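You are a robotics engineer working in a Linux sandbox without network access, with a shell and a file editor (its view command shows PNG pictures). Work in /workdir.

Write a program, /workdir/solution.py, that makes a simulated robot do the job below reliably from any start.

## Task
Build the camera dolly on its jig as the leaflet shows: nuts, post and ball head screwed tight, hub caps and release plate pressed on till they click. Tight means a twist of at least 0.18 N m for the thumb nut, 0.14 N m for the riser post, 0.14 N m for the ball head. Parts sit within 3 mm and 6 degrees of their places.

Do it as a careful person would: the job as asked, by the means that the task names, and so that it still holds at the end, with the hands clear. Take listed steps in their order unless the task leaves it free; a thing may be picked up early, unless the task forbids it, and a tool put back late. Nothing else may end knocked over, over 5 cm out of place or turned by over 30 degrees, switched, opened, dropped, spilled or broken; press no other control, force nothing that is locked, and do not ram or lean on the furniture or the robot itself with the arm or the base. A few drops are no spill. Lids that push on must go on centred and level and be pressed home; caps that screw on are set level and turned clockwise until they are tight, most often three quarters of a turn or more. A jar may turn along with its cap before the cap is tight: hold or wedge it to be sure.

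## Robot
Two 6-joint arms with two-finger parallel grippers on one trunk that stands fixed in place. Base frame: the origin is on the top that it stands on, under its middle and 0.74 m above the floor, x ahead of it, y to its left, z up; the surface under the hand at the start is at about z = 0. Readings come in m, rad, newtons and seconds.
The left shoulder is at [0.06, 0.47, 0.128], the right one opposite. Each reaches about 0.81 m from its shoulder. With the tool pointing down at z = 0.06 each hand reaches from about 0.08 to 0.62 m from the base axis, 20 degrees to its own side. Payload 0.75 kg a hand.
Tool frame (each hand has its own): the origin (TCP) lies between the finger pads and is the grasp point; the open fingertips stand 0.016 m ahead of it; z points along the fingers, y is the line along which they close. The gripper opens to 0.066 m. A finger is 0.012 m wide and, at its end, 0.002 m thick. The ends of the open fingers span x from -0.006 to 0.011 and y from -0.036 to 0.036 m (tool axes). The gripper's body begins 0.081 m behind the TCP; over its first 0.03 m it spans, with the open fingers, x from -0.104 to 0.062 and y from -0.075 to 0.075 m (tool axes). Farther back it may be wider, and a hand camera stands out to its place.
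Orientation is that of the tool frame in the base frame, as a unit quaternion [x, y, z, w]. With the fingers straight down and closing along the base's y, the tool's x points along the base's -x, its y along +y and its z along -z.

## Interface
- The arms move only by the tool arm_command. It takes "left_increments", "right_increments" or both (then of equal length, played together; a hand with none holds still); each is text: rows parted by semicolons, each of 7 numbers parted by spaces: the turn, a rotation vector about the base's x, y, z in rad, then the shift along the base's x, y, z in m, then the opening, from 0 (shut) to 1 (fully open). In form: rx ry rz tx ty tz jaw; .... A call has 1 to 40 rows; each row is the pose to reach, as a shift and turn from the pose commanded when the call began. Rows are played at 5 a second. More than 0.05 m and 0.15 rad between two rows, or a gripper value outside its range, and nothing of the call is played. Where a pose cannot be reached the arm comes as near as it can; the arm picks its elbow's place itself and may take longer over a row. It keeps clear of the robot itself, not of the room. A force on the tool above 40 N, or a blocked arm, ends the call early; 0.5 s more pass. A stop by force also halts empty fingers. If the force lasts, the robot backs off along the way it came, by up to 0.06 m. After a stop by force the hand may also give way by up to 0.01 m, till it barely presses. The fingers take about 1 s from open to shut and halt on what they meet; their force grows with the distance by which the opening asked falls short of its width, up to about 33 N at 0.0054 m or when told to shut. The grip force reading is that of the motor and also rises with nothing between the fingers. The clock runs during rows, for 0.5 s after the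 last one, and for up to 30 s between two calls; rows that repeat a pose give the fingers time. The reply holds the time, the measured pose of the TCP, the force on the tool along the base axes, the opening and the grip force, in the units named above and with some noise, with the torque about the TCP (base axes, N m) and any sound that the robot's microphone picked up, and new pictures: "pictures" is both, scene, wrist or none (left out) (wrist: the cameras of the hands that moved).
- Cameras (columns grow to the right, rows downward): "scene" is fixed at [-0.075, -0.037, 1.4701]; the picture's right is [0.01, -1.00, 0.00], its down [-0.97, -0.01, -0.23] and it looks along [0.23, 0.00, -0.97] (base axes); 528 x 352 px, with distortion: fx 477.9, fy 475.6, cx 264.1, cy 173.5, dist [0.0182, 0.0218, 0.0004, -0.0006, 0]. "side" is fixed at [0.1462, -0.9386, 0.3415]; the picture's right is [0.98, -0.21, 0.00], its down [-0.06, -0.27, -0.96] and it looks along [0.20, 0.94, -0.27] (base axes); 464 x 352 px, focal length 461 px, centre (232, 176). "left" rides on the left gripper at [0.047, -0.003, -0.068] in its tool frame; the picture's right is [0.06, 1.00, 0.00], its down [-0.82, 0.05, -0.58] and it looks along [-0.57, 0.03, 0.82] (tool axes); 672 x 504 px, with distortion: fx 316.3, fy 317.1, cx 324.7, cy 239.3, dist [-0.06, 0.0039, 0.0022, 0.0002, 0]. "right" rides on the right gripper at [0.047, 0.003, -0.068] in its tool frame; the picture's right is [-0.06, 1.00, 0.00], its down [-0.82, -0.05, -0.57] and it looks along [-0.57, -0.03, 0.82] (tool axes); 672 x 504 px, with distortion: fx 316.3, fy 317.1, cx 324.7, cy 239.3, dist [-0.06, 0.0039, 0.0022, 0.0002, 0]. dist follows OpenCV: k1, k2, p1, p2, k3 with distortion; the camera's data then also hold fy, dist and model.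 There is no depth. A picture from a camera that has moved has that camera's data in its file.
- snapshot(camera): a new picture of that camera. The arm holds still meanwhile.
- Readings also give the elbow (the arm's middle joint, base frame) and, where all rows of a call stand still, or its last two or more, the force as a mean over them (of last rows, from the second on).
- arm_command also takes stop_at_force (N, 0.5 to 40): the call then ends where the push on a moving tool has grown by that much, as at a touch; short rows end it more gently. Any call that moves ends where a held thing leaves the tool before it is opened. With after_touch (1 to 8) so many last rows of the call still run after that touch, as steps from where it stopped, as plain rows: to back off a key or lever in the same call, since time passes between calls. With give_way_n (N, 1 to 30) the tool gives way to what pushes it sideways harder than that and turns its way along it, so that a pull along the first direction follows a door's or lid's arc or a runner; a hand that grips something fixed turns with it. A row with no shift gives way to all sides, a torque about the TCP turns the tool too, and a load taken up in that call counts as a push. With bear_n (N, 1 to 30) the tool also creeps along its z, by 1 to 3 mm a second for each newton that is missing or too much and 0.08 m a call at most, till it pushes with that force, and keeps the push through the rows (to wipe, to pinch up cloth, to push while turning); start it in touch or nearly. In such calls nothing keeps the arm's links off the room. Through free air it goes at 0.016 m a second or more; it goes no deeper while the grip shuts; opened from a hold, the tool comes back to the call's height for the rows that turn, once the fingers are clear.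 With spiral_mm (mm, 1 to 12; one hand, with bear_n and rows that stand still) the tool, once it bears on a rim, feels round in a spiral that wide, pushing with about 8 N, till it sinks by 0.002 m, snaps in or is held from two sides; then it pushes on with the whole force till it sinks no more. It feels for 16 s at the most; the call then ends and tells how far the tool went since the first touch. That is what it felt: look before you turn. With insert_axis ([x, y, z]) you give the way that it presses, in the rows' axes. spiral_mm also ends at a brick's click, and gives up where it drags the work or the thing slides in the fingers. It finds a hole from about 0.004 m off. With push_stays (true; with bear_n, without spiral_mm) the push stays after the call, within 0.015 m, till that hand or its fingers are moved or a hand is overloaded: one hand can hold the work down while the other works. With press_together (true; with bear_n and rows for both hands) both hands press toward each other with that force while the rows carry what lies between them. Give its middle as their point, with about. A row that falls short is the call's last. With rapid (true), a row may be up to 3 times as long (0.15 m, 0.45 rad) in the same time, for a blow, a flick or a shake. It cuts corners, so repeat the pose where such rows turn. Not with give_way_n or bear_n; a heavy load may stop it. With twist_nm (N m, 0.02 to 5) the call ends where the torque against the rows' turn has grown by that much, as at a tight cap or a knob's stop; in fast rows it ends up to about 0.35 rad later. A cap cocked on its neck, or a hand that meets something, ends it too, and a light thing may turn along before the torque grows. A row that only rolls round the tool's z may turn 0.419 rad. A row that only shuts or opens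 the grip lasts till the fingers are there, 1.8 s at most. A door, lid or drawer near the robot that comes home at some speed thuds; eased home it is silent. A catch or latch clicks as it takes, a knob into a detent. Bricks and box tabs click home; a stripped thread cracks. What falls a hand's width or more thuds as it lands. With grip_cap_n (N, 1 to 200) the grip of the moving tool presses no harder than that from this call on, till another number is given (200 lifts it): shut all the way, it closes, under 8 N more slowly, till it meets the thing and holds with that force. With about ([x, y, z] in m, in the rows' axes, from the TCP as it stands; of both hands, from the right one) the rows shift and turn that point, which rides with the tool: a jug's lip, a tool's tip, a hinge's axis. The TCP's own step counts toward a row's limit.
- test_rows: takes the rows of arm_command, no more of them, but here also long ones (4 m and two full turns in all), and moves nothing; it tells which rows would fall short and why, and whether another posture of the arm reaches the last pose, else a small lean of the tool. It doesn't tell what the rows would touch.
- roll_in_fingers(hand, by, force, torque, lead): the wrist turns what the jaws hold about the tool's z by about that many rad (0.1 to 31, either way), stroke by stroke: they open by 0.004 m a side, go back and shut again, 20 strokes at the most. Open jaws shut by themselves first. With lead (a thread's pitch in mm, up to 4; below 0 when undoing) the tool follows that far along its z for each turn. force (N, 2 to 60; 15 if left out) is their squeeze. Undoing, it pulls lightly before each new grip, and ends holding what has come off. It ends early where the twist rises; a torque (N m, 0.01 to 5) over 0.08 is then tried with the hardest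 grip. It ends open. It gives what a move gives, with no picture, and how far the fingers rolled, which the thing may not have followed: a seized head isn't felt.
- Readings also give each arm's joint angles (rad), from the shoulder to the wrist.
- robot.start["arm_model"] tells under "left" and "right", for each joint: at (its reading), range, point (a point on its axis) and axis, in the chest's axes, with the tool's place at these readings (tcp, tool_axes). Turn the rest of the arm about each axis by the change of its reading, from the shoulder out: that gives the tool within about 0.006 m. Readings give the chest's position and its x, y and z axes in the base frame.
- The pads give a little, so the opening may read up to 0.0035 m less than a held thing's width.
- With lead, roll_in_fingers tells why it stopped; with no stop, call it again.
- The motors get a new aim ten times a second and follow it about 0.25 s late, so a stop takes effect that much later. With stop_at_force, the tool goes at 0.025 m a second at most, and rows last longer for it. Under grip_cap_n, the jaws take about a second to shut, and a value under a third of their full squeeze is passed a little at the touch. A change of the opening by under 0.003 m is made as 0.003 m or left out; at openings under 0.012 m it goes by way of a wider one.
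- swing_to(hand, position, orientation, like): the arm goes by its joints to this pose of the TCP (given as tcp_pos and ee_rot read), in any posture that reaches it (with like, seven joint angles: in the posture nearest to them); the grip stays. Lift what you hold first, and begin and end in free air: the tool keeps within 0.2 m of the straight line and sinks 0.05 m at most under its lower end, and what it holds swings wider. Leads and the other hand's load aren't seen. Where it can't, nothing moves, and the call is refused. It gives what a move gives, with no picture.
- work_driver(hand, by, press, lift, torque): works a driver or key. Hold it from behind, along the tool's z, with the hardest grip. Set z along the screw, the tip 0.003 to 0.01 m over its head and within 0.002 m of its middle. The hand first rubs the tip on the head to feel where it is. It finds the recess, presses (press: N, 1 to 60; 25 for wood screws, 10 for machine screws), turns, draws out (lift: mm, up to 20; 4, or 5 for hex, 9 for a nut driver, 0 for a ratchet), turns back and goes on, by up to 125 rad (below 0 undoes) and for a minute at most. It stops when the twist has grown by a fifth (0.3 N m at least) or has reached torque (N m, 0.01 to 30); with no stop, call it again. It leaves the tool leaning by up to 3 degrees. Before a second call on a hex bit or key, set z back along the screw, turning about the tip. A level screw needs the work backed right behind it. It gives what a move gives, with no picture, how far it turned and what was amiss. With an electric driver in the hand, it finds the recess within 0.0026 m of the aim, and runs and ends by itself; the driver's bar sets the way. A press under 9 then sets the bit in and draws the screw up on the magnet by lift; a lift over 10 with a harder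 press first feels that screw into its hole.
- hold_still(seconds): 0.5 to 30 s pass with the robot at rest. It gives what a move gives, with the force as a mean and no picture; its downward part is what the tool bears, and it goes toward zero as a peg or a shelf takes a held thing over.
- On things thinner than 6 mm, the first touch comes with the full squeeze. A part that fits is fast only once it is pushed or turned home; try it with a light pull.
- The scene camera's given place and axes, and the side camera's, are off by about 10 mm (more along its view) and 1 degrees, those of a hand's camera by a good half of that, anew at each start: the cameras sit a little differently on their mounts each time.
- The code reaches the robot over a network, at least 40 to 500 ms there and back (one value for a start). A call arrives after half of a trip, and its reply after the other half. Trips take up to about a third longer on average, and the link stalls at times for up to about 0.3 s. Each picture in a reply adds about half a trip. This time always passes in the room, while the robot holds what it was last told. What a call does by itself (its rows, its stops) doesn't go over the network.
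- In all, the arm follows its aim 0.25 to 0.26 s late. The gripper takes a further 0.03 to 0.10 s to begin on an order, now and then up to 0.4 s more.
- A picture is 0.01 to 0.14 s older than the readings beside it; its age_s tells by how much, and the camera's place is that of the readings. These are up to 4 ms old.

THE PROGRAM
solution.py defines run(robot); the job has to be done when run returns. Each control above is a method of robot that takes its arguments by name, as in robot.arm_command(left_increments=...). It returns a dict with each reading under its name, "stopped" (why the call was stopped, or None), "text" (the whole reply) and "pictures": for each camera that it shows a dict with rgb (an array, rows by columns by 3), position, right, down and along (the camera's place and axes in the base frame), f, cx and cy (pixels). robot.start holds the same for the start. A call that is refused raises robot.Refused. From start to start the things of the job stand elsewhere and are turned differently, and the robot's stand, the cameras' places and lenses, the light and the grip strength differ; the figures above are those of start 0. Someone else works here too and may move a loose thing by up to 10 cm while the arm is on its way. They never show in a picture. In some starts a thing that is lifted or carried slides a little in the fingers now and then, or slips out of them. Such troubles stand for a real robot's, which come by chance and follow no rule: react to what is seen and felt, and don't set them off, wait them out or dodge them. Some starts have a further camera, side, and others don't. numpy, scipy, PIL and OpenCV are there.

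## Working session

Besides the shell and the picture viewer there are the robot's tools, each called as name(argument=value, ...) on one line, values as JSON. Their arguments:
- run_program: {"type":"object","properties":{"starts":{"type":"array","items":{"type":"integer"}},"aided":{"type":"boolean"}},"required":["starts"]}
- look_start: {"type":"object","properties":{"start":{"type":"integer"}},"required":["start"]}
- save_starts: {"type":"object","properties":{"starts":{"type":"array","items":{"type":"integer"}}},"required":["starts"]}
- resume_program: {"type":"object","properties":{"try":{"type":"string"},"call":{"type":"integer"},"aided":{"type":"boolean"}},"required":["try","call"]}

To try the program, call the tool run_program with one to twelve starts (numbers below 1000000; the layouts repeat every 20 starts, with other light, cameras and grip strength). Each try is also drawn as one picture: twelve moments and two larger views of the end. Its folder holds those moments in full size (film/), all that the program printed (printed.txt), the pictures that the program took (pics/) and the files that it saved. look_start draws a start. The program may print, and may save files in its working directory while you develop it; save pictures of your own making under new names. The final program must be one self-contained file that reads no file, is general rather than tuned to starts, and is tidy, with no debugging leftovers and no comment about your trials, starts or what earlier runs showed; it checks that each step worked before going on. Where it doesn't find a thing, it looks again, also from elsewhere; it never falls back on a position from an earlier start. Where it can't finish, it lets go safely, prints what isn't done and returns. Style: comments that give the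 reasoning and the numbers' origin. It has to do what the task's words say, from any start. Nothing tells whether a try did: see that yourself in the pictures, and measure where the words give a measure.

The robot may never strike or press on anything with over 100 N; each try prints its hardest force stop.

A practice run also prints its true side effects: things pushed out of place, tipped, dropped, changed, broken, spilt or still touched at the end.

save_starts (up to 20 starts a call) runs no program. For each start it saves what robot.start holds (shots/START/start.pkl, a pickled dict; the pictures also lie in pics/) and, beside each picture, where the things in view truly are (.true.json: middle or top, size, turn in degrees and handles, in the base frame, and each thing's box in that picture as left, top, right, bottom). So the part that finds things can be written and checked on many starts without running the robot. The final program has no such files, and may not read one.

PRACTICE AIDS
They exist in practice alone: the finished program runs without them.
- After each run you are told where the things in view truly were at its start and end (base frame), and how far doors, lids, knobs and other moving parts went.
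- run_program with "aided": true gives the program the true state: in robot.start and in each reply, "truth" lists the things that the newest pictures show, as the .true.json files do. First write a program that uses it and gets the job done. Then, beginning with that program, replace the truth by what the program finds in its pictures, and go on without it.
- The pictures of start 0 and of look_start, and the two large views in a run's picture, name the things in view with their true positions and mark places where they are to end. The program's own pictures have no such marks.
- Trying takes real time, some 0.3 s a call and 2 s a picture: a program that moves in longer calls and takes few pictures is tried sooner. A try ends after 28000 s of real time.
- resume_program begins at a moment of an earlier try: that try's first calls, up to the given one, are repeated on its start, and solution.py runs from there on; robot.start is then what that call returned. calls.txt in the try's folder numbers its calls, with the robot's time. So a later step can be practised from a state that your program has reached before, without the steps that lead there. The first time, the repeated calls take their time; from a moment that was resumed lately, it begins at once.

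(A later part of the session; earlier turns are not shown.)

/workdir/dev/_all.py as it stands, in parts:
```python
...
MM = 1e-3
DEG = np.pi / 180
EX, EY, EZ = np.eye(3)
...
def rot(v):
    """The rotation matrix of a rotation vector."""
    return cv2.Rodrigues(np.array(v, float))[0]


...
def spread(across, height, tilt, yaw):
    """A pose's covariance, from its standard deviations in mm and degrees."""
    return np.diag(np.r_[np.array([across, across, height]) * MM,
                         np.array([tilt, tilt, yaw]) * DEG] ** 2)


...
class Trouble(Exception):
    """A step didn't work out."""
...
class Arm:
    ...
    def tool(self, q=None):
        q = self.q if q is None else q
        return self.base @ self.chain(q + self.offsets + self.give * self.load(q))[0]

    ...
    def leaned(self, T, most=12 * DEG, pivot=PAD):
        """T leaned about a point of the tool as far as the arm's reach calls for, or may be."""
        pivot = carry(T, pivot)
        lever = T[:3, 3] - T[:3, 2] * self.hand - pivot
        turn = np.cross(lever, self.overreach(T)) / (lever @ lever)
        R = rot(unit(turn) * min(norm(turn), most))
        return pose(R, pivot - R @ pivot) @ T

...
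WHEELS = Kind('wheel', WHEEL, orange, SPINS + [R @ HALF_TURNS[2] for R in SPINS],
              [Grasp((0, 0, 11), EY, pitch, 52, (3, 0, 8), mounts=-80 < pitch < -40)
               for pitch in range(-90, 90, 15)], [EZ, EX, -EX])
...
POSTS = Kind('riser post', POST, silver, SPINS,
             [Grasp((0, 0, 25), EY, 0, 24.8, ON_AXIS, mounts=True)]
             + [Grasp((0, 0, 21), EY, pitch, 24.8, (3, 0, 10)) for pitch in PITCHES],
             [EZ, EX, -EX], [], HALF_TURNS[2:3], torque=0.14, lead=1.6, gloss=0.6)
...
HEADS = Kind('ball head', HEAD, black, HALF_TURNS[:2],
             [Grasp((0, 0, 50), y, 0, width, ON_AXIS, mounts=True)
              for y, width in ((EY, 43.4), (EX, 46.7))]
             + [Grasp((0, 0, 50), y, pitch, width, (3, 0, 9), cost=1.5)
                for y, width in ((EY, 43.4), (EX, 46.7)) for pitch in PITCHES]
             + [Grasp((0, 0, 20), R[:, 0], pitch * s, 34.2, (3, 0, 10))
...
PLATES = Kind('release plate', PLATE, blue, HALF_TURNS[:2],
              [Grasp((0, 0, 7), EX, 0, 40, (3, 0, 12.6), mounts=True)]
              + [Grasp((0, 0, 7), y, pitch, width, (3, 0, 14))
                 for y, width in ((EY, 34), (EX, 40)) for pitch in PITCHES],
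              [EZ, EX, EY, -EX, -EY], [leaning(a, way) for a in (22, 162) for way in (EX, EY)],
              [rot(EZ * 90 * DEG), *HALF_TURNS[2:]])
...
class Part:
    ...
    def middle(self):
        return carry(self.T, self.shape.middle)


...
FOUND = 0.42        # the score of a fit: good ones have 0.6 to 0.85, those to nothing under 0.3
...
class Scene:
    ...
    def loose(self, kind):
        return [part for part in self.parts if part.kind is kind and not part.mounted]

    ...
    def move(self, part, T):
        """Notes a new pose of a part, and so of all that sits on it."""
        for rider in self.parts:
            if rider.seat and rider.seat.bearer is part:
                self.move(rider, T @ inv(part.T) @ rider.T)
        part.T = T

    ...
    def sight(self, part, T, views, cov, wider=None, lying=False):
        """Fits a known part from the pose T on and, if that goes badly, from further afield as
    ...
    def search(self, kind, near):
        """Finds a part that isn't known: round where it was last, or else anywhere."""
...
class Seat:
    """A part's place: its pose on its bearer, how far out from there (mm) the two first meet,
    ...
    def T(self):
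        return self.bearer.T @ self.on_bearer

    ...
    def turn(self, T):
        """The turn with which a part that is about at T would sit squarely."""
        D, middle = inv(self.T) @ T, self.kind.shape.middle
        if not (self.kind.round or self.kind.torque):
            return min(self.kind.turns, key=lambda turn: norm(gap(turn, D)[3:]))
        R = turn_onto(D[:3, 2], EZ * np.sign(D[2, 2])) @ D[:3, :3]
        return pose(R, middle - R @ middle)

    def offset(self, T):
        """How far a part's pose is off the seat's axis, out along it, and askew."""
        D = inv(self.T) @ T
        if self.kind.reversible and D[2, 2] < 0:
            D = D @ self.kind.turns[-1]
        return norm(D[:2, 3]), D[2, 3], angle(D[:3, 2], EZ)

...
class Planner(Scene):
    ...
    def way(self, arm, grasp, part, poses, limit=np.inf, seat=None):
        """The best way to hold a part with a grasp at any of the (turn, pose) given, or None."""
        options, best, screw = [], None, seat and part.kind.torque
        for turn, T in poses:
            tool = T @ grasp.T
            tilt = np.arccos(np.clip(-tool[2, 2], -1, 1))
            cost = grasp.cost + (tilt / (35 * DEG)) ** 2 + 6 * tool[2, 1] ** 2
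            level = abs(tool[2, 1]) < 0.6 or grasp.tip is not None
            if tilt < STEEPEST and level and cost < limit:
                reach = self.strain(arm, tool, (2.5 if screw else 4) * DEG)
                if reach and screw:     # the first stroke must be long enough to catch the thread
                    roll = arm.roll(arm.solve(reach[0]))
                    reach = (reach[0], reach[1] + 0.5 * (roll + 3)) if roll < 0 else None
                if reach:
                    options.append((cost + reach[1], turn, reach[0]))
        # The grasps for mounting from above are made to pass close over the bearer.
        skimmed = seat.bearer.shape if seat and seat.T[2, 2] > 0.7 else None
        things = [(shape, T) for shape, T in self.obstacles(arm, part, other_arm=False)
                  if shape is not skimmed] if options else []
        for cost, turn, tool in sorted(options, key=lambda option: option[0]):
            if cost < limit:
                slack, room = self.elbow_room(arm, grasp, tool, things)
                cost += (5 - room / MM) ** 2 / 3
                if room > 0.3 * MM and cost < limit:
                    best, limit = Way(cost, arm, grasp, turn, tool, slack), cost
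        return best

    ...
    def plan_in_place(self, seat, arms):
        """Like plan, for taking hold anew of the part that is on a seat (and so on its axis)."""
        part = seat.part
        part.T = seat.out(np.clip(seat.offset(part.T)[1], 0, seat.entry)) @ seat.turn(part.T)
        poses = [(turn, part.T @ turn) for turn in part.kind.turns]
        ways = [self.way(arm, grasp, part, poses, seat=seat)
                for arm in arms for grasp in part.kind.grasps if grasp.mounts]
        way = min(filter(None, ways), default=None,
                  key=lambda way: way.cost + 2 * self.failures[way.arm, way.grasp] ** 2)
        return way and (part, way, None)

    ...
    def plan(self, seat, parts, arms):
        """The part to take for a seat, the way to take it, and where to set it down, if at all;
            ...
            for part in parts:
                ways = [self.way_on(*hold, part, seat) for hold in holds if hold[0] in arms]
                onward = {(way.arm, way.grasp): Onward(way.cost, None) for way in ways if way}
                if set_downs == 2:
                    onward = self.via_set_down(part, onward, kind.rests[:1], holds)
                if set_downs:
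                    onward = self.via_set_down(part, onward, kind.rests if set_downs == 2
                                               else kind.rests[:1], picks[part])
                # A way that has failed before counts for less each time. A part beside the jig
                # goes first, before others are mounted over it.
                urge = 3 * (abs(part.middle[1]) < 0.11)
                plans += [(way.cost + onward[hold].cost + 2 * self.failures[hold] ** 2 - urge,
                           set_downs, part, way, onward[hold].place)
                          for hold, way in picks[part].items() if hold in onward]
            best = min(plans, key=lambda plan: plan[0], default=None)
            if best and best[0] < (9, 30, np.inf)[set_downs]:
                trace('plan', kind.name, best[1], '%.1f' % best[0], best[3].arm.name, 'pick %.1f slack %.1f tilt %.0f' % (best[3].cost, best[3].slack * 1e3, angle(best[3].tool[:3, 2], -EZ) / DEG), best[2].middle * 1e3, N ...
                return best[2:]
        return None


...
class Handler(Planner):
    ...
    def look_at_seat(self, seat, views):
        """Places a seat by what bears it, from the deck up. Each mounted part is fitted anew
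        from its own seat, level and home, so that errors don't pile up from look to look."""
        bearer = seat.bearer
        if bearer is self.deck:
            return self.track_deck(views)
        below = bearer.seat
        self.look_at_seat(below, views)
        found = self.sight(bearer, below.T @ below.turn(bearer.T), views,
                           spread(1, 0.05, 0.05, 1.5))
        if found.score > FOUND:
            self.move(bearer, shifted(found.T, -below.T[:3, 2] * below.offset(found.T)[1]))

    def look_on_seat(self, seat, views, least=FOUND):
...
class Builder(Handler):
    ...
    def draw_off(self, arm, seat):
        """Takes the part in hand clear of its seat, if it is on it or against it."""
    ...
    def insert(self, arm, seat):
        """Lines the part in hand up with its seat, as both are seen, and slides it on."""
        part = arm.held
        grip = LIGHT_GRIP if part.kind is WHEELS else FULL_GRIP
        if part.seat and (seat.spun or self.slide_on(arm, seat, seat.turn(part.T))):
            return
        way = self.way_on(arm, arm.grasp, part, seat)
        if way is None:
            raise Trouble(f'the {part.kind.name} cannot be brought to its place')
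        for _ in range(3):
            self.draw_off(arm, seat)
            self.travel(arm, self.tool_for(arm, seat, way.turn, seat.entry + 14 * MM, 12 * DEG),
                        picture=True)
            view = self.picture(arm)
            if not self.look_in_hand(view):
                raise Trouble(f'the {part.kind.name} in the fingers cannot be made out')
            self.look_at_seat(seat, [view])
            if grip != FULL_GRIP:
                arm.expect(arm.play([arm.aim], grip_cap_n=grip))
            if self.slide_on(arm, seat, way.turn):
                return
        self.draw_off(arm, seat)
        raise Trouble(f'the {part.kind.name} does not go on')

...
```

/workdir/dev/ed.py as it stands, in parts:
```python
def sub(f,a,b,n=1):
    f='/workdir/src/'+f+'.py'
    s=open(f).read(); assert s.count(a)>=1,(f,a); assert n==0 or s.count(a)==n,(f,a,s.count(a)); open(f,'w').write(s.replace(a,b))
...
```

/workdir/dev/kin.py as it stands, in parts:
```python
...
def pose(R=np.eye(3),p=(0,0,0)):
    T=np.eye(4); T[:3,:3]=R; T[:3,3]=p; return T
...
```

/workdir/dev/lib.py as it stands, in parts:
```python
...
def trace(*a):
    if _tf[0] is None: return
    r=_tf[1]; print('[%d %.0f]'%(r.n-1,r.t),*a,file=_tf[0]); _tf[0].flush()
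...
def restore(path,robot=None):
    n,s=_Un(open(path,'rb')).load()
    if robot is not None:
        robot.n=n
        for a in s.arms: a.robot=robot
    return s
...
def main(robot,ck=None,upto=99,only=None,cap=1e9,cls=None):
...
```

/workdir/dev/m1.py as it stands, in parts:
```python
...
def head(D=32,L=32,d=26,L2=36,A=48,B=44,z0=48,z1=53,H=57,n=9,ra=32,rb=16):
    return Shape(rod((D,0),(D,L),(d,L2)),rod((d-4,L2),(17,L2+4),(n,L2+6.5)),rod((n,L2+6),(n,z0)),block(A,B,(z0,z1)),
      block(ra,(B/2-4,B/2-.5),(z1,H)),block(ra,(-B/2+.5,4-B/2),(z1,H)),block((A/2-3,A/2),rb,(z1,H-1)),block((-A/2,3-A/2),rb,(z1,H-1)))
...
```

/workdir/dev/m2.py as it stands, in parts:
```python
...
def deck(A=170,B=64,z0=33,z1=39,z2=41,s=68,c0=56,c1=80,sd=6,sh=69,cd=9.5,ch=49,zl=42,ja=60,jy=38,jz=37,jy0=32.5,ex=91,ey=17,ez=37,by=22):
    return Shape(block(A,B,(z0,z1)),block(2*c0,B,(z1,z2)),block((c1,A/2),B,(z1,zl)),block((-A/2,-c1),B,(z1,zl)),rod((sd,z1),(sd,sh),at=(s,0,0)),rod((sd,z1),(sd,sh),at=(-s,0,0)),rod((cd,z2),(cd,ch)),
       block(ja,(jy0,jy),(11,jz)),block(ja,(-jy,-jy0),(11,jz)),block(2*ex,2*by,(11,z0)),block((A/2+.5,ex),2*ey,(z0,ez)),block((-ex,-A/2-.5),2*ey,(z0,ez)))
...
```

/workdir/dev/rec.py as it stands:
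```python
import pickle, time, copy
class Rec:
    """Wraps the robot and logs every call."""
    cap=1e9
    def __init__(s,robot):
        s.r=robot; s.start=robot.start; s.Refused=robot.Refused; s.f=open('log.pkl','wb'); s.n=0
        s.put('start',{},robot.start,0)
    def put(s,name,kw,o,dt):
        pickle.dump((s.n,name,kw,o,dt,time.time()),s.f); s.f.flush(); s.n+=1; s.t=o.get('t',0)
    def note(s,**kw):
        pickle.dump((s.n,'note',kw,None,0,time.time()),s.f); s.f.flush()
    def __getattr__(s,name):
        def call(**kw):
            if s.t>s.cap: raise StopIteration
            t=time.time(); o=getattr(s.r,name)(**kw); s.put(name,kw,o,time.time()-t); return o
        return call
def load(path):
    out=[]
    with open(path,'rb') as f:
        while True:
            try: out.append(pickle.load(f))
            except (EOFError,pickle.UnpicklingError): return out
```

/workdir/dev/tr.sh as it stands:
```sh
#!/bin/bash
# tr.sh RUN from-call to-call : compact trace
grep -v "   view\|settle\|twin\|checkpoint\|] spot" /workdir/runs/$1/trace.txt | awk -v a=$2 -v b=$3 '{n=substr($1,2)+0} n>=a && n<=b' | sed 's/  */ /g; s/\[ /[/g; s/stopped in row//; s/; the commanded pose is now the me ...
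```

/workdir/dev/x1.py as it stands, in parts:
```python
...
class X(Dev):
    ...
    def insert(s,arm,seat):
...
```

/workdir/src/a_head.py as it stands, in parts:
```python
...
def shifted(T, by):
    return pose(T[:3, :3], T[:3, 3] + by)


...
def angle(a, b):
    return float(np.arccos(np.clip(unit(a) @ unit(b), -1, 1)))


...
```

View /workdir/v/a.png

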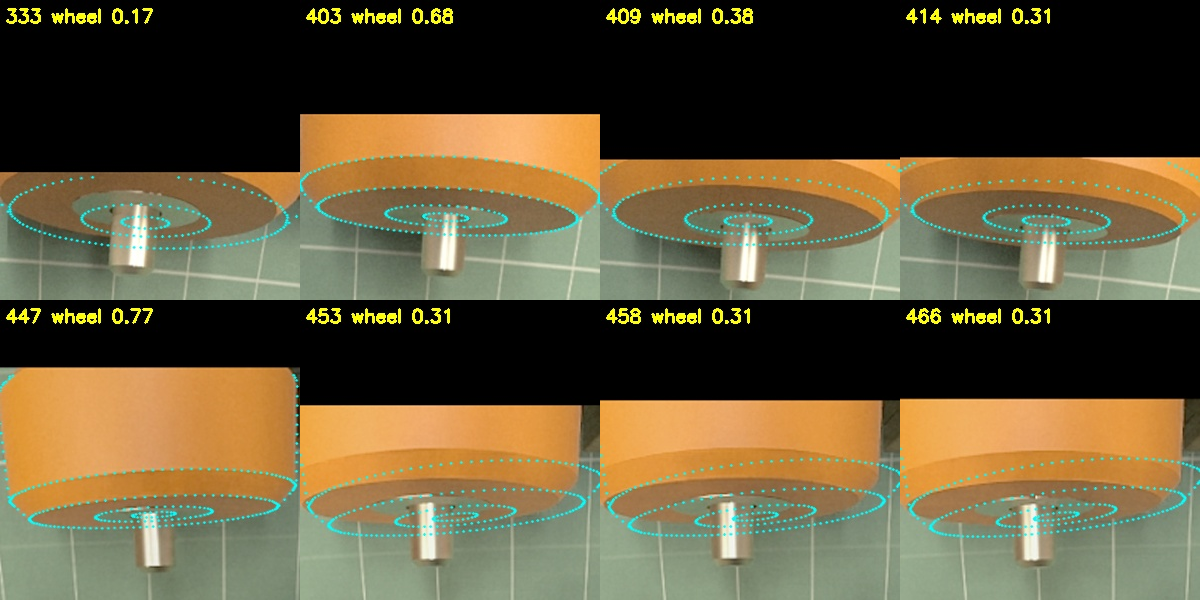

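```bash
cd /workdir; cp -r src src_023; cd dev; cat ed.py; sed -n 1,51p lib.py; sed -n 75,140p lib.py; grep -n "def spread" -A6 ../src/*.py
```

```text
def sub(f,a,b,n=1):
    f='/workdir/src/'+f+'.py'
    s=open(f).read(); assert s.count(a)>=1,(f,a); assert n==0 or s.count(a)==n,(f,a,s.count(a)); open(f,'w').write(s.replace(a,b))
def cut(f,start,end,b):
    """replaces from start up to (not including) end"""
    f='/workdir/src/'+f+'.py'
    s=open(f).read(); assert s.count(start)==1,(f,start,s.count(start)); i=s.index(start); j=s.index(end,i+1) if end else len(s)
    open(f,'w').write(s[:i]+b+s[j:])
import glob,os
exec(compile(''.join(open(f).read() for f in sorted(glob.glob(os.environ.get('SRC','/workdir/src')+'/[a-y]_*.py'))),'/workdir/dev/_all.py','exec'))
open('/workdir/dev/_all.py','w').write(''.join(open(f).read() for f in sorted(glob.glob(os.environ.get('SRC','/workdir/src')+'/[a-y]_*.py'))))
import pickle, time
from rec import Rec, load
from cam import save, sheet
np.set_printoptions(precision=2,suppress=True,linewidth=200,floatmode='fixed')
class Fake:
    def __init__(s,start): s.start=start
def replay(path, final=True):
    """views of a log, located with the calibration"""
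    log=load(path); st=log[0][3]
    arms={h:Arm(Fake(st),h) for h in ('left','right')}; views=[]
    for n,name,kw,o,dt,tm in log:
        if name=='note':
            if views: views[-1].notes.update(kw)
            continue
        if o is None or 'left_tcp_pos' not in o: continue
        for h,a in arms.items():
            a.take(o)
        for h,a in arms.items():
            if h in (o.get('pictures') or {}):
                v=a.locate(o['pictures'][h],True); v.n=n; v.notes={}; v.q=a.q; v.truth=o.get('truth'); v.qs={k:b.q for k,b in arms.items()}; v.widths={k:b.width for k,b in arms.items()}; views.append(v)
    if final:
        for v in views:
            exp=v.arm.camera_model(v.q)[0]; v.miss=gap(v.T,exp)
            v.T=exp; L=v.grid_points()
            if L is not None and v.on_grid: v.fit_grid(*L[:2],np.diag(MODEL_ERROR**2))
            v.tool=v.T@inv(v.arm.camera)
    return arms,views
def overlay(v,items,p=None,half=0.05,px=500,gamma=0.6,label=''):
    if p is None: im=v.rgb.copy(); k=1; M=np.eye(3)[:2]
    else:
        p=np.array(p,float); c=v.project(p); d=norm(p-v.T[:3,3]); r=half/d*v.f; k=px/2/r
        M=np.array([[k,0,px/2-c[0]*k],[0,k,px/2-c[1]*k]])
        im=cv2.warpAffine(v.rgb,M,(px,px),flags=cv2.INTER_CUBIC)
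    im=(255*(im/255.)**gamma).astype(np.uint8)
    for sh,T in items:
        P=carry(T,sh.points[sh.contour(carry(inv(T),v.T[:3,3]))[0]]); P=P[in_sight(v,P)]
        for u in v.project(P)*k+M[:,2]:
            if np.abs(u).max()<5000: cv2.circle(im,(int(u[0]*16),int(u[1]*16)),12,(0,255,255),-1,cv2.LINE_AA,4)
    cv2.putText(im,str(label),(5,22),0,0.6,(255,255,0),2); return im
def keep(name,im): cv2.imwrite(name+'.png',np.ascontiguousarray(im[...,::-1]))

_tf=[None,None]
def trace(*a):
    if _tf[0] is None: return
    r=_tf[1]; print('[%d %.0f]'%(r.n-1,r.t),*a,file=_tf[0]); _tf[0].flush()
def begin(robot):
    r=Rec(robot); _tf[:]=open('trace.txt','w'),r; return r

class _Pk(pickle.Pickler):
    ids=None
    def persistent_id(s,o):
        if s.ids is None: s.ids={id(v):k for k,v in _consts().items()}
        return s.ids.get(id(o))
class _Un(pickle.Unpickler):
    def persistent_load(s,k): return _consts().get(k)
def restore(path,robot=None):
    n,s=_Un(open(path,'rb')).load()
    if robot is not None:
        robot.n=n
        for a in s.arms: a.robot=robot
    return s
class Dev(Builder):
    upto=99; only=None; count=0
    def mount(s,seat,arms):
        s.count+=1
        if s.only is not None and s.count-1 not in s.only:
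            p=Part(seat.kind,seat.T); p.seat=seat; return p
        for p in s.parts:
            if p.mounted and p.kind is seat.kind and seat.offset(p.T)[0]<0.006 and abs(seat.offset(p.T)[1])<0.006: return p
        k=sum(p.mounted for p in s.parts)
        if k>=s.upto: raise StopIteration
        checkpoint(s,'c%02d'%k)
        return Builder.mount(s,seat,arms)
def main(robot,ck=None,upto=99,only=None,cap=1e9,cls=None):
    import traceback
    robot=begin(robot); robot.cap=cap
    try:
        if ck: s=restore(ck,robot)
        else: s=(cls or Dev)(robot); s.survey()
        s.upto=upto; s.only=only; s.count=0; s.build()
        s.withdraw()
    except StopIteration: pass
    except Exception as e:
        trace(traceback.format_exc()); print('END',repr(e)[:200])
    print('mounted',sum(p.mounted for p in s.parts),'t %.0f calls %d cpu %.0f'%(robot.t,robot.n,time.process_time()))
def views_of(run):
    """all views of a run, located as the program did (with the scene object)"""
    log=load('/workdir/runs/'+run+'/log.pkl'); s=Dev(Fake(log[0][3])); V={}
    for n,name,kw,o,dt,tm in log:
        if o is None: continue
        for a in s.arms: a.take(o)
        for a in s.arms:
            if a.fresh is not None: v=s.picture(a); v.n=n; V[n if n else a.name]=v
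    return s,V
../src/d_fit.py:68:def spread(across, height, tilt, yaw):
../src/d_fit.py-69-    """A pose's covariance, from its standard deviations in mm and degrees."""
../src/d_fit.py-70-    return np.diag(np.r_[np.array([across, across, height]) * MM,
../src/d_fit.py-71-                         np.array([tilt, tilt, yaw]) * DEG] ** 2)
../src/d_fit.py-72-
../src/d_fit.py-73-
../src/d_fit.py-74-# Tints tell from 0 to 1 how like a part's colour each pixel is. They go by the logarithms of
```

```bash
cd /workdir/dev; cat y5.py; PYTHONPATH=. python3 - <<'E'
from ed import *
sub('i_build','''        found = self.sight(bearer, below.T @ below.turn(bearer.T), views,
                           spread(1, 0.05, 0.05, 1.5))
        if found.score > FOUND:
            self.move(bearer, shifted(found.T, -below.T[:3, 2] * below.offset(found.T)[1]))
''','''        # A push on a pin slews the deck in its jig, and a view from beside a wheel shows little
        # of the deck. So a wheel is sought further afield, and believed if it seems too far on.
        slewed = spread(2.5, 0, 0, 2.5) if bearer.kind is WHEELS else None
        found = self.sight(bearer, below.T @ below.turn(bearer.T), views,
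                           spread(1, 0.05, 0.05, 1.5), slewed)
        if found.score > FOUND:
            self.move(bearer, shifted(found.T, -below.T[:3, 2] * max(below.offset(found.T)[1], 0)))
''')
sub('i_build','''        self.draw_off(arm, seat)
        raise Trouble(f'the {part.kind.name} does not go on')''','''        self.draw_off(arm, seat)
        self.failures[arm, arm.grasp] += 1
        raise Trouble(f'the {part.kind.name} does not go on')''')
sub('h_plan','''            cost = grasp.cost + (tilt / (35 * DEG)) ** 2 + 6 * tool[2, 1] ** 2
''','''            cost = grasp.cost + (tilt / (35 * DEG)) ** 2 + 6 * tool[2, 1] ** 2
            cost += self.failures[arm, grasp] ** 2      # each failure of a hold counts for more
            if seat and part.kind in (HEADS, PLATES):
                # These jam if the hand has to lean, so two degrees of that are worth a handover.
                cost += 3 * angle(arm.leaned(tool)[:3, 2], tool[:3, 2]) / DEG
''')
sub('h_plan','''        way = min(filter(None, ways), default=None,
                  key=lambda way: way.cost + 2 * self.failures[way.arm, way.grasp] ** 2)
''','''        way = min(filter(None, ways), default=None, key=lambda way: way.cost)
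''')
sub('h_plan','''                # A way that has failed before counts for less each time. A part beside the jig
                # goes first, before others are mounted over it.
                urge = 3 * (abs(part.middle[1]) < 0.11)
                plans += [(way.cost + onward[hold].cost + 2 * self.failures[hold] ** 2 - urge,
                           set_downs, part, way, onward[hold].place)
''','''                # A part beside the jig goes first, before others are mounted over it.
                urge = 3 * (abs(part.middle[1]) < 0.11)
                plans += [(way.cost + onward[hold].cost - urge,
                           set_downs, part, way, onward[hold].place)
''')
E
cat > z3.py <<'E'
from lib import *
import lib,sys,glob
msg=[]
lib.trace=lambda *a: msg.append(' '.join(str(x) for x in a[1:6]))
for f in sorted(glob.glob('/workdir/runs/023*/c1[34].ck')):
    s=restore(f); post=[p for p in s.parts if p.kind is POSTS][0]; head=[p for p in s.parts if p.kind is HEADS]
    if not head: continue
    if f.endswith('13.ck'): seat=Seat(HEADS,post,pose(rot(EZ*87*DEG),EZ*36*MM),8,4.8)
    else: seat=Seat(PLATES,head[0],pose(p=EZ*52.5*MM),5.5,4.5)
    parts=s.loose(seat.kind); del msg[:]
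    if not parts: continue
    t=time.time(); pl=s.plan(seat,parts,s.arms)
    g=[g for g in seat.kind.grasps if g.mounts][0]; tool=seat.T@g.T
    print(f[14:].replace('_start','/'),msg,['%.1f'%(angle(a.leaned(tool)[:3,2],tool[:3,2])/DEG) for a in s.arms],'%.0fs'%(time.time()-t))
E
python3 z3.py > /tmp/new.txt & SRC=/workdir/src_023 python3 z3.py > /tmp/old.txt; wait; paste -d'\n' /tmp/old.txt /tmp/new.txt | cut -c1-130
```

```text
from q1 import *
seen=set()
for n in range(20):
    s=scene(n); key=tuple(np.round(s.arms[0].base[:2,3]/0.05))
    if key in seen: continue
    seen.add(key); s.parts=[]
    post=Part(POSTS,pose(p=EZ*DECK_Z)); s.parts.append(post); out=[]
    seat=Seat(HEADS,post,pose(rot(EZ*87*DEG),EZ*36*MM),8,4.8); head=Part(HEADS,np.eye(4))
    for a in s.arms:
        for g in HEADS.grasps:
            if g.mounts:
                w=s.way_on(a,g,head,seat); out.append('%s %s'%(a.name[0],'none' if w is None else '%.1f roll %.2f'%(w.cost,a.roll(a.solve(w.tool)))))
    head.T=seat.T@pose(rot(EZ*3*DEG)); s.parts.append(head); seat=Seat(PLATES,head,pose(p=EZ*52.5*MM),5.5,4.5)
    for a in s.arms:
        w=s.way_on(a,PLATES.grasps[0],Part(PLATES,np.eye(4)),seat); out.append('P%s %s'%(a.name[0],'none' if w is None else '%.1f'%w.cost))
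    print(n,key,' | '.join(out))
023/1/c13.ck ['ball head 1 10.9 right pick 3.5 slack 5.0 tilt 48'] ['0.0', '1.9'] 2s
023/1/c13.ck ['ball head 1 10.9 right pick 3.5 slack 5.0 tilt 48'] ['0.0', '1.9'] 2s
023/1/c14.ck ['release plate 0 -2.2 left pick 0.7 slack 5.0 tilt 0'] ['0.0', '3.6'] 0s
023/1/c14.ck ['release plate 0 -2.2 left pick 0.7 slack 5.0 tilt 0'] ['0.0', '3.6'] 0s
023/17/c13.ck ['ball head 1 10.6 right pick 3.0 slack 5.0 tilt 41'] ['12.0', '0.0'] 1s
023/17/c13.ck ['ball head 1 10.6 right pick 3.0 slack 5.0 tilt 41'] ['12.0', '0.0'] 2s
023/17/c14.ck ['release plate 0 2.0 right pick 1.9 slack 5.0 tilt 28'] ['12.0', '0.0'] 0s
023/17/c14.ck ['release plate 0 2.0 right pick 1.9 slack 5.0 tilt 28'] ['12.0', '0.0'] 0s
023/22/c13.ck ['ball head 1 9.8 right pick 2.3 slack 5.0 tilt 34'] ['9.3', '0.0'] 2s
023/22/c13.ck ['ball head 1 9.8 right pick 2.3 slack 5.0 tilt 34'] ['9.3', '0.0'] 1s
023/22/c14.ck ['release plate 1 2.2 right pick 0.5 slack 5.0 tilt 15'] ['10.1', '0.0'] 1s
023/22/c14.ck ['release plate 1 2.2 right pick 0.5 slack 5.0 tilt 15'] ['10.1', '0.0'] 1s
023/29/c13.ck ['ball head 2 14.8 right pick 0.0 slack 5.0 tilt 4'] ['0.0', '12.0'] 22s
023/29/c13.ck ['ball head 2 14.8 right pick 0.0 slack 5.0 tilt 4'] ['0.0', '12.0'] 20s
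023/29/c14.ck ['release plate 0 1.0 left pick 0.9 slack 3.5 tilt 0'] ['0.0', '12.0'] 1s
023/29/c14.ck ['release plate 0 1.0 left pick 0.9 slack 3.5 tilt 0'] ['0.0', '12.0'] 0s
023/31/c13.ck ['ball head 1 9.8 right pick 2.7 slack 5.0 tilt 38'] ['0.0', '12.0'] 2s
023/31/c13.ck ['ball head 1 9.8 right pick 2.7 slack 5.0 tilt 38'] ['0.0', '12.0'] 2s
023/31/c14.ck ['release plate 1 6.6 right pick 1.6 slack 5.0 tilt 25'] ['0.0', '12.0'] 2s
023/31/c14.ck ['release plate 1 6.6 right pick 1.6 slack 5.0 tilt 25'] ['0.0', '12.0'] 2s
023/37/c13.ck ['ball head 1 10.6 right pick 3.0 slack 5.0 tilt 41'] ['12.0', '0.0'] 1s
023/37/c13.ck ['ball head 1 10.6 right pick 3.0 slack 5.0 tilt 41'] ['12.0', '0.0'] 2s
023/37/c14.ck ['release plate 0 2.0 right pick 1.9 slack 5.0 tilt 28'] ['12.0', '0.0'] 0s
023/37/c14.ck ['release plate 0 2.0 right pick 1.9 slack 5.0 tilt 28'] ['12.0', '0.0'] 0s
023/43/c13.ck ['ball head 1 11.2 right pick 2.9 slack 5.0 tilt 38'] ['1.9', '0.0'] 1s
023/43/c13.ck ['ball head 1 11.2 right pick 2.9 slack 5.0 tilt 38'] ['1.9', '0.0'] 2s
023/43/c14.ck ['release plate 0 0.2 right pick 0.0 slack 5.0 tilt 0'] ['2.7', '0.0'] 0s
023/43/c14.ck ['release plate 0 0.2 right pick 0.0 slack 5.0 tilt 0'] ['2.7', '0.0'] 0s
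023/44/c13.ck ['ball head 1 7.6 right pick 0.6 slack 5.0 tilt 22'] ['3.8', '0.0'] 2s
023/44/c13.ck ['ball head 1 7.6 right pick 0.6 slack 5.0 tilt 22'] ['3.8', '0.0'] 1s
023/44/c14.ck ['release plate 1 5.9 right pick 0.8 slack 5.0 tilt 30'] ['4.7', '0.0'] 1s
023/44/c14.ck ['release plate 1 5.9 right pick 0.8 slack 5.0 tilt 30'] ['4.7', '0.0'] 1s
023/48/c13.ck ['ball head 1 11.2 right pick 3.5 slack 5.0 tilt 43'] ['12.0', '0.0'] 1s
023/48/c13.ck ['ball head 1 11.2 right pick 3.5 slack 5.0 tilt 43'] ['12.0', '0.0'] 1s
023/48/c14.ck ['release plate 0 0.2 right pick 0.1 slack 5.0 tilt 0'] ['12.0', '0.0'] 0s
023/48/c14.ck ['release plate 0 0.2 right pick 0.1 slack 5.0 tilt 0'] ['12.0', '0.0'] 0s
023/50/c13.ck ['ball head 1 11.8 right pick 3.0 slack 5.0 tilt 39'] ['0.0', '3.1'] 3s
023/50/c13.ck ['ball head 1 11.8 right pick 3.0 slack 5.0 tilt 39'] ['0.0', '3.1'] 2s
023/50/c14.ck ['release plate 0 2.9 right pick 1.1 slack 5.0 tilt 25'] ['0.0', '4.8'] 0s
023/50/c14.ck ['release plate 1 9.5 right pick 1.6 slack 5.0 tilt 29'] ['0.0', '4.8'] 2s
023/56/c13.ck ['ball head 1 11.3 right pick 3.9 slack 5.0 tilt 43'] ['0.0', '12.0'] 1s
023/56/c13.ck ['ball head 1 11.3 right pick 3.9 slack 5.0 tilt 43'] ['0.0', '12.0'] 1s
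023/56/c14.ck ['release plate 0 3.1 left pick 3.0 slack 5.0 tilt 4'] ['0.0', '12.0'] 0s
023/56/c14.ck ['release plate 0 3.1 left pick 3.0 slack 5.0 tilt 4'] ['0.0', '12.0'] 0s
023/59/c13.ck ['ball head 1 13.0 right pick 4.6 slack 5.0 tilt 43'] ['0.0', '3.1'] 2s
023/59/c13.ck ['ball head 1 13.7 right pick 5.0 slack 5.0 tilt 43'] ['0.0', '3.1'] 2s
023/59/c14.ck ['release plate 0 3.5 right pick 1.8 slack 5.0 tilt 26'] ['0.0', '3.8'] 0s
023/59/c14.ck ['release plate 1 9.7 right pick 1.7 slack 5.0 tilt 30'] ['0.0', '3.8'] 2s
```

```bash
cd /workdir; cat solution.py; cat > solution.py <<'E'
import sys,os
sys.path.insert(0,'/workdir/dev')
from x1 import *
def run(robot):
    main(robot,ck='/workdir/runs/023_start59/c11.ck',cap=1800)
E
sed -n 438,443p runs/023_start59/calls.txt | cut -c1-120
```

```text
import sys,os
sys.path.insert(0,'/workdir/dev')
from x1 import *
def run(robot):
    main(robot,cap=2200,cls=X)
438 986.1 s arm_command
439 987.2 s swing_to
440 989.8 s arm_command
441 993.2 s arm_command
442 996.4 s arm_command
443 998.9 s arm_command
```

resume_program(try="023_start59", call=440, aided=true)

```text
start 59: the program ran to its end; ended at 1528 s after 211 calls; force stops 0; side effects: none; picture: runs/024_start59/film.png
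truly, at the start (base frame, m): dolly axle middle [0.419, -0.108, 0.019], turned 23.0 degrees; skate wheel middle [0.32, 0.175, 0.037], turned 0.0 degrees; skate wheel middle [0.32, -0.125, 0.037], turned 0.0 degrees; dolly axle middle [0.499, -0.23, 0.011], turned -168.0 degrees; skate wheel middle [0.32, 0.245, 0.037], turned 0.0 degrees; skate wheel middle [0.32, -0.195, 0.037], turned 0.0 degrees; thumb nut middle [0.174, 0.272, 0.018], turned -143.0 degrees; hub cap middle [0.235, 0.175, 0.019], turned 19.0 degrees; hub cap middle [0.235, -0.125, 0.019], turned 19.0 degrees; thumb nut middle [0.429, -0.389, 0.009], turned 129.0 degrees; hub cap middle [0.235, 0.245, 0.019], turned 19.0 degrees; hub cap middle [0.235, -0.195, 0.019], turned 19.0 degrees; riser post middle [0.349, 0.423, 0.023], turned -111.0 degrees; ball head middle [0.387, -0.246, 0.031], turned 119.0 degrees; release plate middle [0.167, -0.288, 0.018], turned 49.0 degrees; dolly deck middle [0.315, 0.025, 0.051], turned -90.0 degrees
truly, at the end (base frame, m): dolly axle middle [0.247, 0.027, 0.05], turned 89.0 degrees; skate wheel middle [0.383, 0.071, 0.05], turned 0.0 degrees; skate wheel middle [0.383, -0.022, 0.05], turned 180.0 degrees; dolly axle middle [0.383, 0.024, 0.05], turned -90.0 degrees; skate wheel middle [0.248, 0.073, 0.05], turned 179.0 degrees; skate wheel middle [0.247, -0.019, 0.05], turned -1.0 degrees; thumb nut middle [0.383, 0.025, 0.065], turned -19.0 degrees; hub cap middle [0.383, 0.091, 0.05], turned 179.0 degrees; hub cap middle [0.247, -0.039, 0.05], turned -1.0 degrees; thumb nut middle [0.247, 0.027, 0.065], turned 63.0 degrees; hub cap middle [0.248, 0.094, 0.05], turned 177.0 degrees; hub cap middle [0.383, -0.042, 0.05], turned 169.0 degrees; riser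 post middle [0.315, 0.026, 0.067], turned 132.0 degrees; ball head middle [0.315, 0.026, 0.11], turned -90.0 degrees; release plate middle [0.315, 0.026, 0.142], turned -89.0 degrees; red plug middle [0.311, 0.495, 0.007], turned -2.0 degrees
mounted 15 t 1528 calls 652 cpu 33
```

```bash
cd /workdir/dev; ./tr.sh 024_start59 440 490 130 | grep -v "deck first\|track axle\|track hub"; ./tr.sh 024_start59 490 700 130 | grep "plan\|pushed\|stirred\|TROUB\|press\|square"
```

```text
[440 990] plan hub cap 0 7.5 right pick 4.7 slack 5.0 tilt 15 [-80.04 -149.98 19.1] None
[444 1001] grabbed w 15.1 of 16.3 [-0.7 0.28 -1.19 2.61 -0.72 4.17] [1.1 1.8 0.7]
[447 1006] grip [0.03 0.02 -1.51 0.07 -5.11 -1.44]
[447 1006] deck 0.67 29 [0.59 0.27 0.0 -0.05 0.0 22.53]
[447 1006] track wheel 0.75 0.75 [-1.23 -0.05 -0.04 0.29 0.0 -23.12] tilt 90.0
[448 1009] pushed to 5.5 [-0.26 -0.26 9.14] 0.4 [-4.4 -10.3 0.4]
[450 1014] stirred to 4.6 [-0.35 -1.56 7.63] 0.4 [3.6 2.6 -0.4]
[451 1019] stirred to 3.1 [-2.76 -3.68 7.61] 0.8 [3.6 -0.3 1.3]
[451 1019] TRIAL 4 new 2.2 -0.3 False 4
[453 1022] grip [0.07 0.05 -1.67 -0.06 -6.46 -0.34]
[453 1022] deck 0.0 0 [0.59 -0.01 0.0 0.0 0.0 26.18]
[453 1022] track wheel 0.31 0.77 [-2.97 2.43 -0.03 0.36 -0.02 -59.85] tilt 90.0
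[455 1026] pushed to 5.5 [-0.9 -0.75 9.85] 0.6 [-5.2 -16.2 1.8]
[456 1030] stirred to 5.3 [-2.54 -2.03 9.68] 0.5 [3.5 -0.3 -0.7]
[457 1034] stirred to 5.2 [0.17 -1.89 5.13] 0.3 [5.0 6.0 -1.8]
[459 1037] pushed to 0.0 [-0.39 -1.96 1.89] 0.3 [-3.4 -12.2 1.0]
[459 1037] TRIAL 4 old 0.3 2.2 True 6
[461 1040] grip [-0.32 0.04 -1.77 0.1 20.39 -1.41]
[461 1040] deck 0.0 0 [0.59 -0.01 0.0 0.0 0.0 26.18]
[461 1040] track wheel 0.28 0.77 [-2.95 2.41 -0.04 0.26 0.0 -59.83] tilt 90.0
[463 1045] pushed to 5.5 [-0.85 -1.22 9.63] 0.5 [-4.2 -13.2 1.1]
[464 1049] stirred to 5.1 [-0.03 -0.85 9.44] 0.7 [1.6 -1.5 -0.2]
[465 1053] stirred to 4.9 [2.98 0.11 4.24] 0.1 [3.8 6.9 -0.5]
[467 1056] pushed to 0.0 [2.79 0.11 1.57] 0.2 [-2.2 -9.2 0.6]
[467 1056] TRIAL 4 new -2.2 0.3 True 6
[469 1059] grip [-0.66 0.01 -1.72 0.13 37.71 -0.7]
[469 1059] deck 0.0 0 [0.59 -0.01 0.0 0.0 0.0 26.18]
[469 1059] track wheel 0.26 0.72 [-2.97 2.45 -0.03 0.17 -0.0 -59.71] tilt 90.0
[471 1064] pushed to 5.5 [-0.97 -0.02 9.83] 0.7 [-5.5 -15.8 2.5]
[472 1068] stirred to 5.3 [-1.97 -0.65 9.82] 0.9 [3.4 0.2 0.2]
[473 1072] stirred to 5.3 [-2.2 -2.19 9.75] 0.6 [4.4 -0.3 0.0]
[473 1072] TRIAL 4 old -0.3 -2.2 False 4
[478 1095] grip [-0.92 0.05 -1.71 0.01 50.43 -1.93]
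[478 1095] deck 0.49 103 [-0.07 -0.44 -0.0 0.04 0.03 24.91]
[478 1095] track wheel 0.31 0.71 [-2.28 2.56 -0.03 0.14 0.01 -54.64] tilt 90.0
[480 1100] pushed to 5.5 [0.27 -0.92 9.38] 0.8 [-7.4 -18.1 5.3]
[481 1104] stirred to 4.9 [2.05 -0.01 5.62] 0.5 [3.6 7.4 -4.5]
[482 1105] pushed to 0.0 [1.12 0.25 2.12] 0.1 [-1.2 -11.2 0.2]
[485 1112] braced [4.51 4.07 -1.86 8.69 0.11 9.91] [-6.0 24.2 7.8]
[486 1113] press right 12 [1.09 -0.22 -0.83 5.22 -1.07 1.75] [-2.3 -17.0 6.4] False w 15.1
[486 1113] press left 12 [0.74 0.34 0.12 1.97 -1.08 -2.99] [-2.6 19.1 1.1] False w 26.2
[487 1115] ['heard: snap']
[487 1115] ['heard: snap']
[487 1115] press right 19 [1.22 1.95 -0.88 14.34 0.99 11.46] [-3.8 -31.4 4.8] True w 15.1
[487 1115] press left 19 [0.95 0.39 0.1 2.63 -1.16 -2.82] [-2.5 26.1 2.0] True w 26.5
[493 1124] plan riser post 1 10.8 left pick 4.4 slack 5.0 tilt 52 [33.87 397.97 23.37] [0.0 105.0 11.0]
[509 1180] plan riser post 0 -2.5 left pick 0.0 slack 5.0 tilt 0 [0.19 104.99 31.93] None
[516 1203] pushed to 4.0 [0.38 0.27 5.29] 0.2 [-0.9 -0.2 11.3]
[518 1205] pushed to 1.8 [0.4 0.25 5.19] 0.3 [0.0 0.4 14.2]
[551 1270] plan ball head 1 13.8 right pick 5.0 slack 5.0 tilt 43 [71.71 -270.64 31.02] [-110.0 -115.0 11.0]
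[567 1318] plan ball head 0 2.3 left pick 1.5 slack 5.0 tilt 2 [-110.15 -114.29 39.31] None
[577 1356] pushed to 3.5 [0.69 0.09 5.45] 0.1 [1.5 -0.8 7.0]
[578 1357] pushed to 1.8 [0.66 0.19 5.42] 0.5 [-0.8 1.3 5.6]
[614 1425] square 1.2
[617 1430] plan release plate 1 9.7 right pick 1.7 slack 5.0 tilt 30 [-148.64 -312.68 18.01] [-42.0 185.0 11.0]
[631 1477] plan release plate 0 0.2 left pick 0.0 slack 5.0 tilt 0 [-41.93 189.1 18.22] None
[640 1505] pushed to 1.5 [0.07 -0.29 3.03] 0.2 [4.2 -9.6 3.2]
[645 1516] press left 12 [0.05 0.44 -0.2 0.15 -0.12 0.44] [2.7 -1.6 11.6] False w 17.8
[646 1518] press left 19 [-0.19 0.82 -0.34 -3.6 -1.44 0.61] [-1.9 1.7 12.1] False w 17.8
[647 1519] press left 26 [-0.32 1.01 -1.55 -5.69 -0.64 -0.81] [6.1 -6.1 22.5] True w 17.0
```

```bash
cd /workdir/dev; ./tr.sh 024_start59 486 700 130 | grep "] deck [0-9]"; ls -la ../runs/024_start59 | grep -v "jpg\|\.ck"; cat rp.py | head -40; cat > z4.py <<'E'
import re,glob,numpy as np
# all deck fits of the late mounts: score against yaw
for f in sorted(glob.glob('/workdir/runs/02[13]*/trace.txt')):
    out=[];on=False
    for l in open(f):
        if 'checkpoint c12' in l: on=True
        m=re.search(r'\]\s+deck ([\d.]+) (\d+) \[(.*)\]',l)
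        if on and m:
            v=[float(x) for x in m.group(3).split()]
            out.append('%s/%s:%.0f'%(m.group(1)[1:],m.group(2),v[5]))
    print(f.split('/')[3].replace('_start','/'),' '.join(out[:8]))
E
python3 z4.py
```

```text
[515 1200] deck 0.57 322 [-0.13 -0.63 0.01 -0.02 -0.0 9.76]
[575 1352] deck 0.65 275 [-0.5 -0.8 0.01 0.09 -0.01 3.73]
[638 1501] deck 0.65 39 [-0.49 0.06 0.01 0.0 0.08 -7.25]
[642 1509] deck 0.64 35 [-0.49 0.08 0.01 -0.01 0.06 -6.83]
total 35256
drwxr-xr-x   4 agent agent     4096 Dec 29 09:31 .
drwxr-xr-x 111 agent agent     4096 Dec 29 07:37 ..
-rw-r--r--   1 agent agent    15322 Jan  1  1970 calls.txt
drwxr-xr-x   2 agent agent     4096 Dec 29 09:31 film
-rw-r--r--   1 agent agent  1534707 Jan  1  1970 film.png
-rw-r--r--   1 agent agent 28465112 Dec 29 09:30 log.pkl
drwxr-xr-x   2 agent agent     4096 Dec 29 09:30 pics
-rw-r--r--   1 agent agent       35 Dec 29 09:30 printed.txt
-rw-r--r--   1 agent agent      144 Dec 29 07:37 solution.py
-rw-r--r--   1 agent agent    16323 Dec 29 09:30 trace.txt
"""replays a run's log through the program; play(run, cls, only)"""
from lib import *
import lib,sys
class Done(BaseException): pass
class Player:
    class Refused(Exception): pass
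    def __init__(s,run,upto=1e9):
        s.log=[l for l in load('/workdir/runs/%s/log.pkl'%run) if l[1]!='note']; s.start=s.o=s.log[0][3]; s.n=1; s.t=0; s.upto=upto
        d=[t for t in s.start.get('truth',[]) if 'deck' in t['name']]; s.O=np.array(d[0]['centre'])*[1,1,0] if d else None
    def note(s,**k): pass
    def __getattr__(s,name):
        if name.startswith('__'): raise AttributeError
        def call(**kw):
            if s.n>=len(s.log) or s.n>s.upto: raise Done
            l=s.log[s.n]; assert l[1]==name and set(l[2])==set(kw),(s.n,l[1],name,list(kw),list(l[2]))
            s.n+=1; s.o=l[3]; s.t=s.o['t']; return s.o
        return call
    def truth(s,kind,p):
        ts=[t for t in s.o.get('truth',[]) if kind.name.split()[-1] in t['name']]
        if not ts: return None
        t=min(ts,key=lambda t:norm(t['centre']-s.O-p)); return np.array(t['centre'])-s.O,t
def play(run,cls=Dev,only=None,ck=None,upto=1e9):
    os.makedirs('/tmp/rp',exist_ok=True); os.chdir('/tmp/rp')
    r=Player(run,upto)
    try:
        if ck: s=restore('/workdir/runs/%s/%s.ck'%(run,ck),r); s.__class__=cls
        else: s=cls(r); s.survey()
        s.r=r; s.only=only; s.count=0; s.build()
    except (Done,Trouble): pass
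    return s
lib.checkpoint=lambda *a:None
021/20 .54/304:-1 .65/246:-8 .62/200:-8 .62/168:-12
021/21 .52/297:1 .59/253:-3 .57/33:-4 .70/30:-5
021/22 .71/112:-7 .66/78:-18 .57/266:-10 .58/249:-10
021/24 .83/101:-1 .73/179:-4 .00/0:-4 .73/82:-15 .61/294:-5 .62/297:-3 .60/292:-8 .62/298:-9
021/26 .45/364:-12 .76/92:-19 .78/112:1 .80/144:3
021/28 .72/118:-6 .77/77:-23 .68/252:-7 .64/238:-10
021/29 .56/620:-2 .56/489:-2 .72/106:-4 .48/338:-7 .52/213:-9 .62/75:-15 .65/64:-11
021/30 .67/346:-5 .48/351:-15 .60/400:-8 .70/56:-8 .64/479:-7 .64/65:-3 .69/706:-3 .57/313:-10
021/31 .51/318:1 .59/256:-2 .69/55:-12 .68/52:-9
021/32 .54/291:-3 .62/241:-4 .63/54:-11 .65/38:-8
021/33 .85/116:-3 .75/94:-25 .66/254:-3 .62/241:-1
021/37 .84/87:2 .74/74:-2 .76/246:4 .74/255:4
023/1 .54/276:1 .66/246:-4 .62/265:0 .61/250:-0 .67/550:-17 .64/253:-8 .68/298:-10 .59/49:-14
023/17 .76/82:-3 .67/61:5 .59/372:4 .67/54:-5 .55/41:2 .60/36:-0
023/22 .73/113:-11 .68/84:-3 .67/62:-8 .69/53:-10
023/29 .43/533:-3 .62/272:-10 .57/549:-15 .43/303:-27 .66/246:-7 .69/73:-8 .71/43:-12
023/31 .50/314:-4 .61/262:-8 .66/53:-14 .69/43:-16
023/37 .77/95:-11 .64/78:-8 .72/44:-3 .68/39:3
023/43 .81/104:-12 .73/65:-20 .75/48:4 .67/43:-13
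023/44 .72/106:-12 .62/67:-17 .64/51:-18 .63/53:-13
023/48 .71/293:-9 .77/95:-9 .56/446:-12 .59/83:-31 .78/133:-13 .74/103:-1 .77/79:3 .70/64:-2
023/50 .64/307:-2 .59/275:6 .73/78:-4 .69/85:-2 .66/277:-8 .66/31:-8 .68/38:-5 .66/33:-9
023/56 .57/337:-12 .51/266:-26 .50/286:-22 .62/45:-19 .66/36:-20
023/59 .59/304:1 .81/81:-10 .74/86:-2 .74/83:-8 .59/540:-3 .72/73:3 .72/76:-7 .77/72:-12
```

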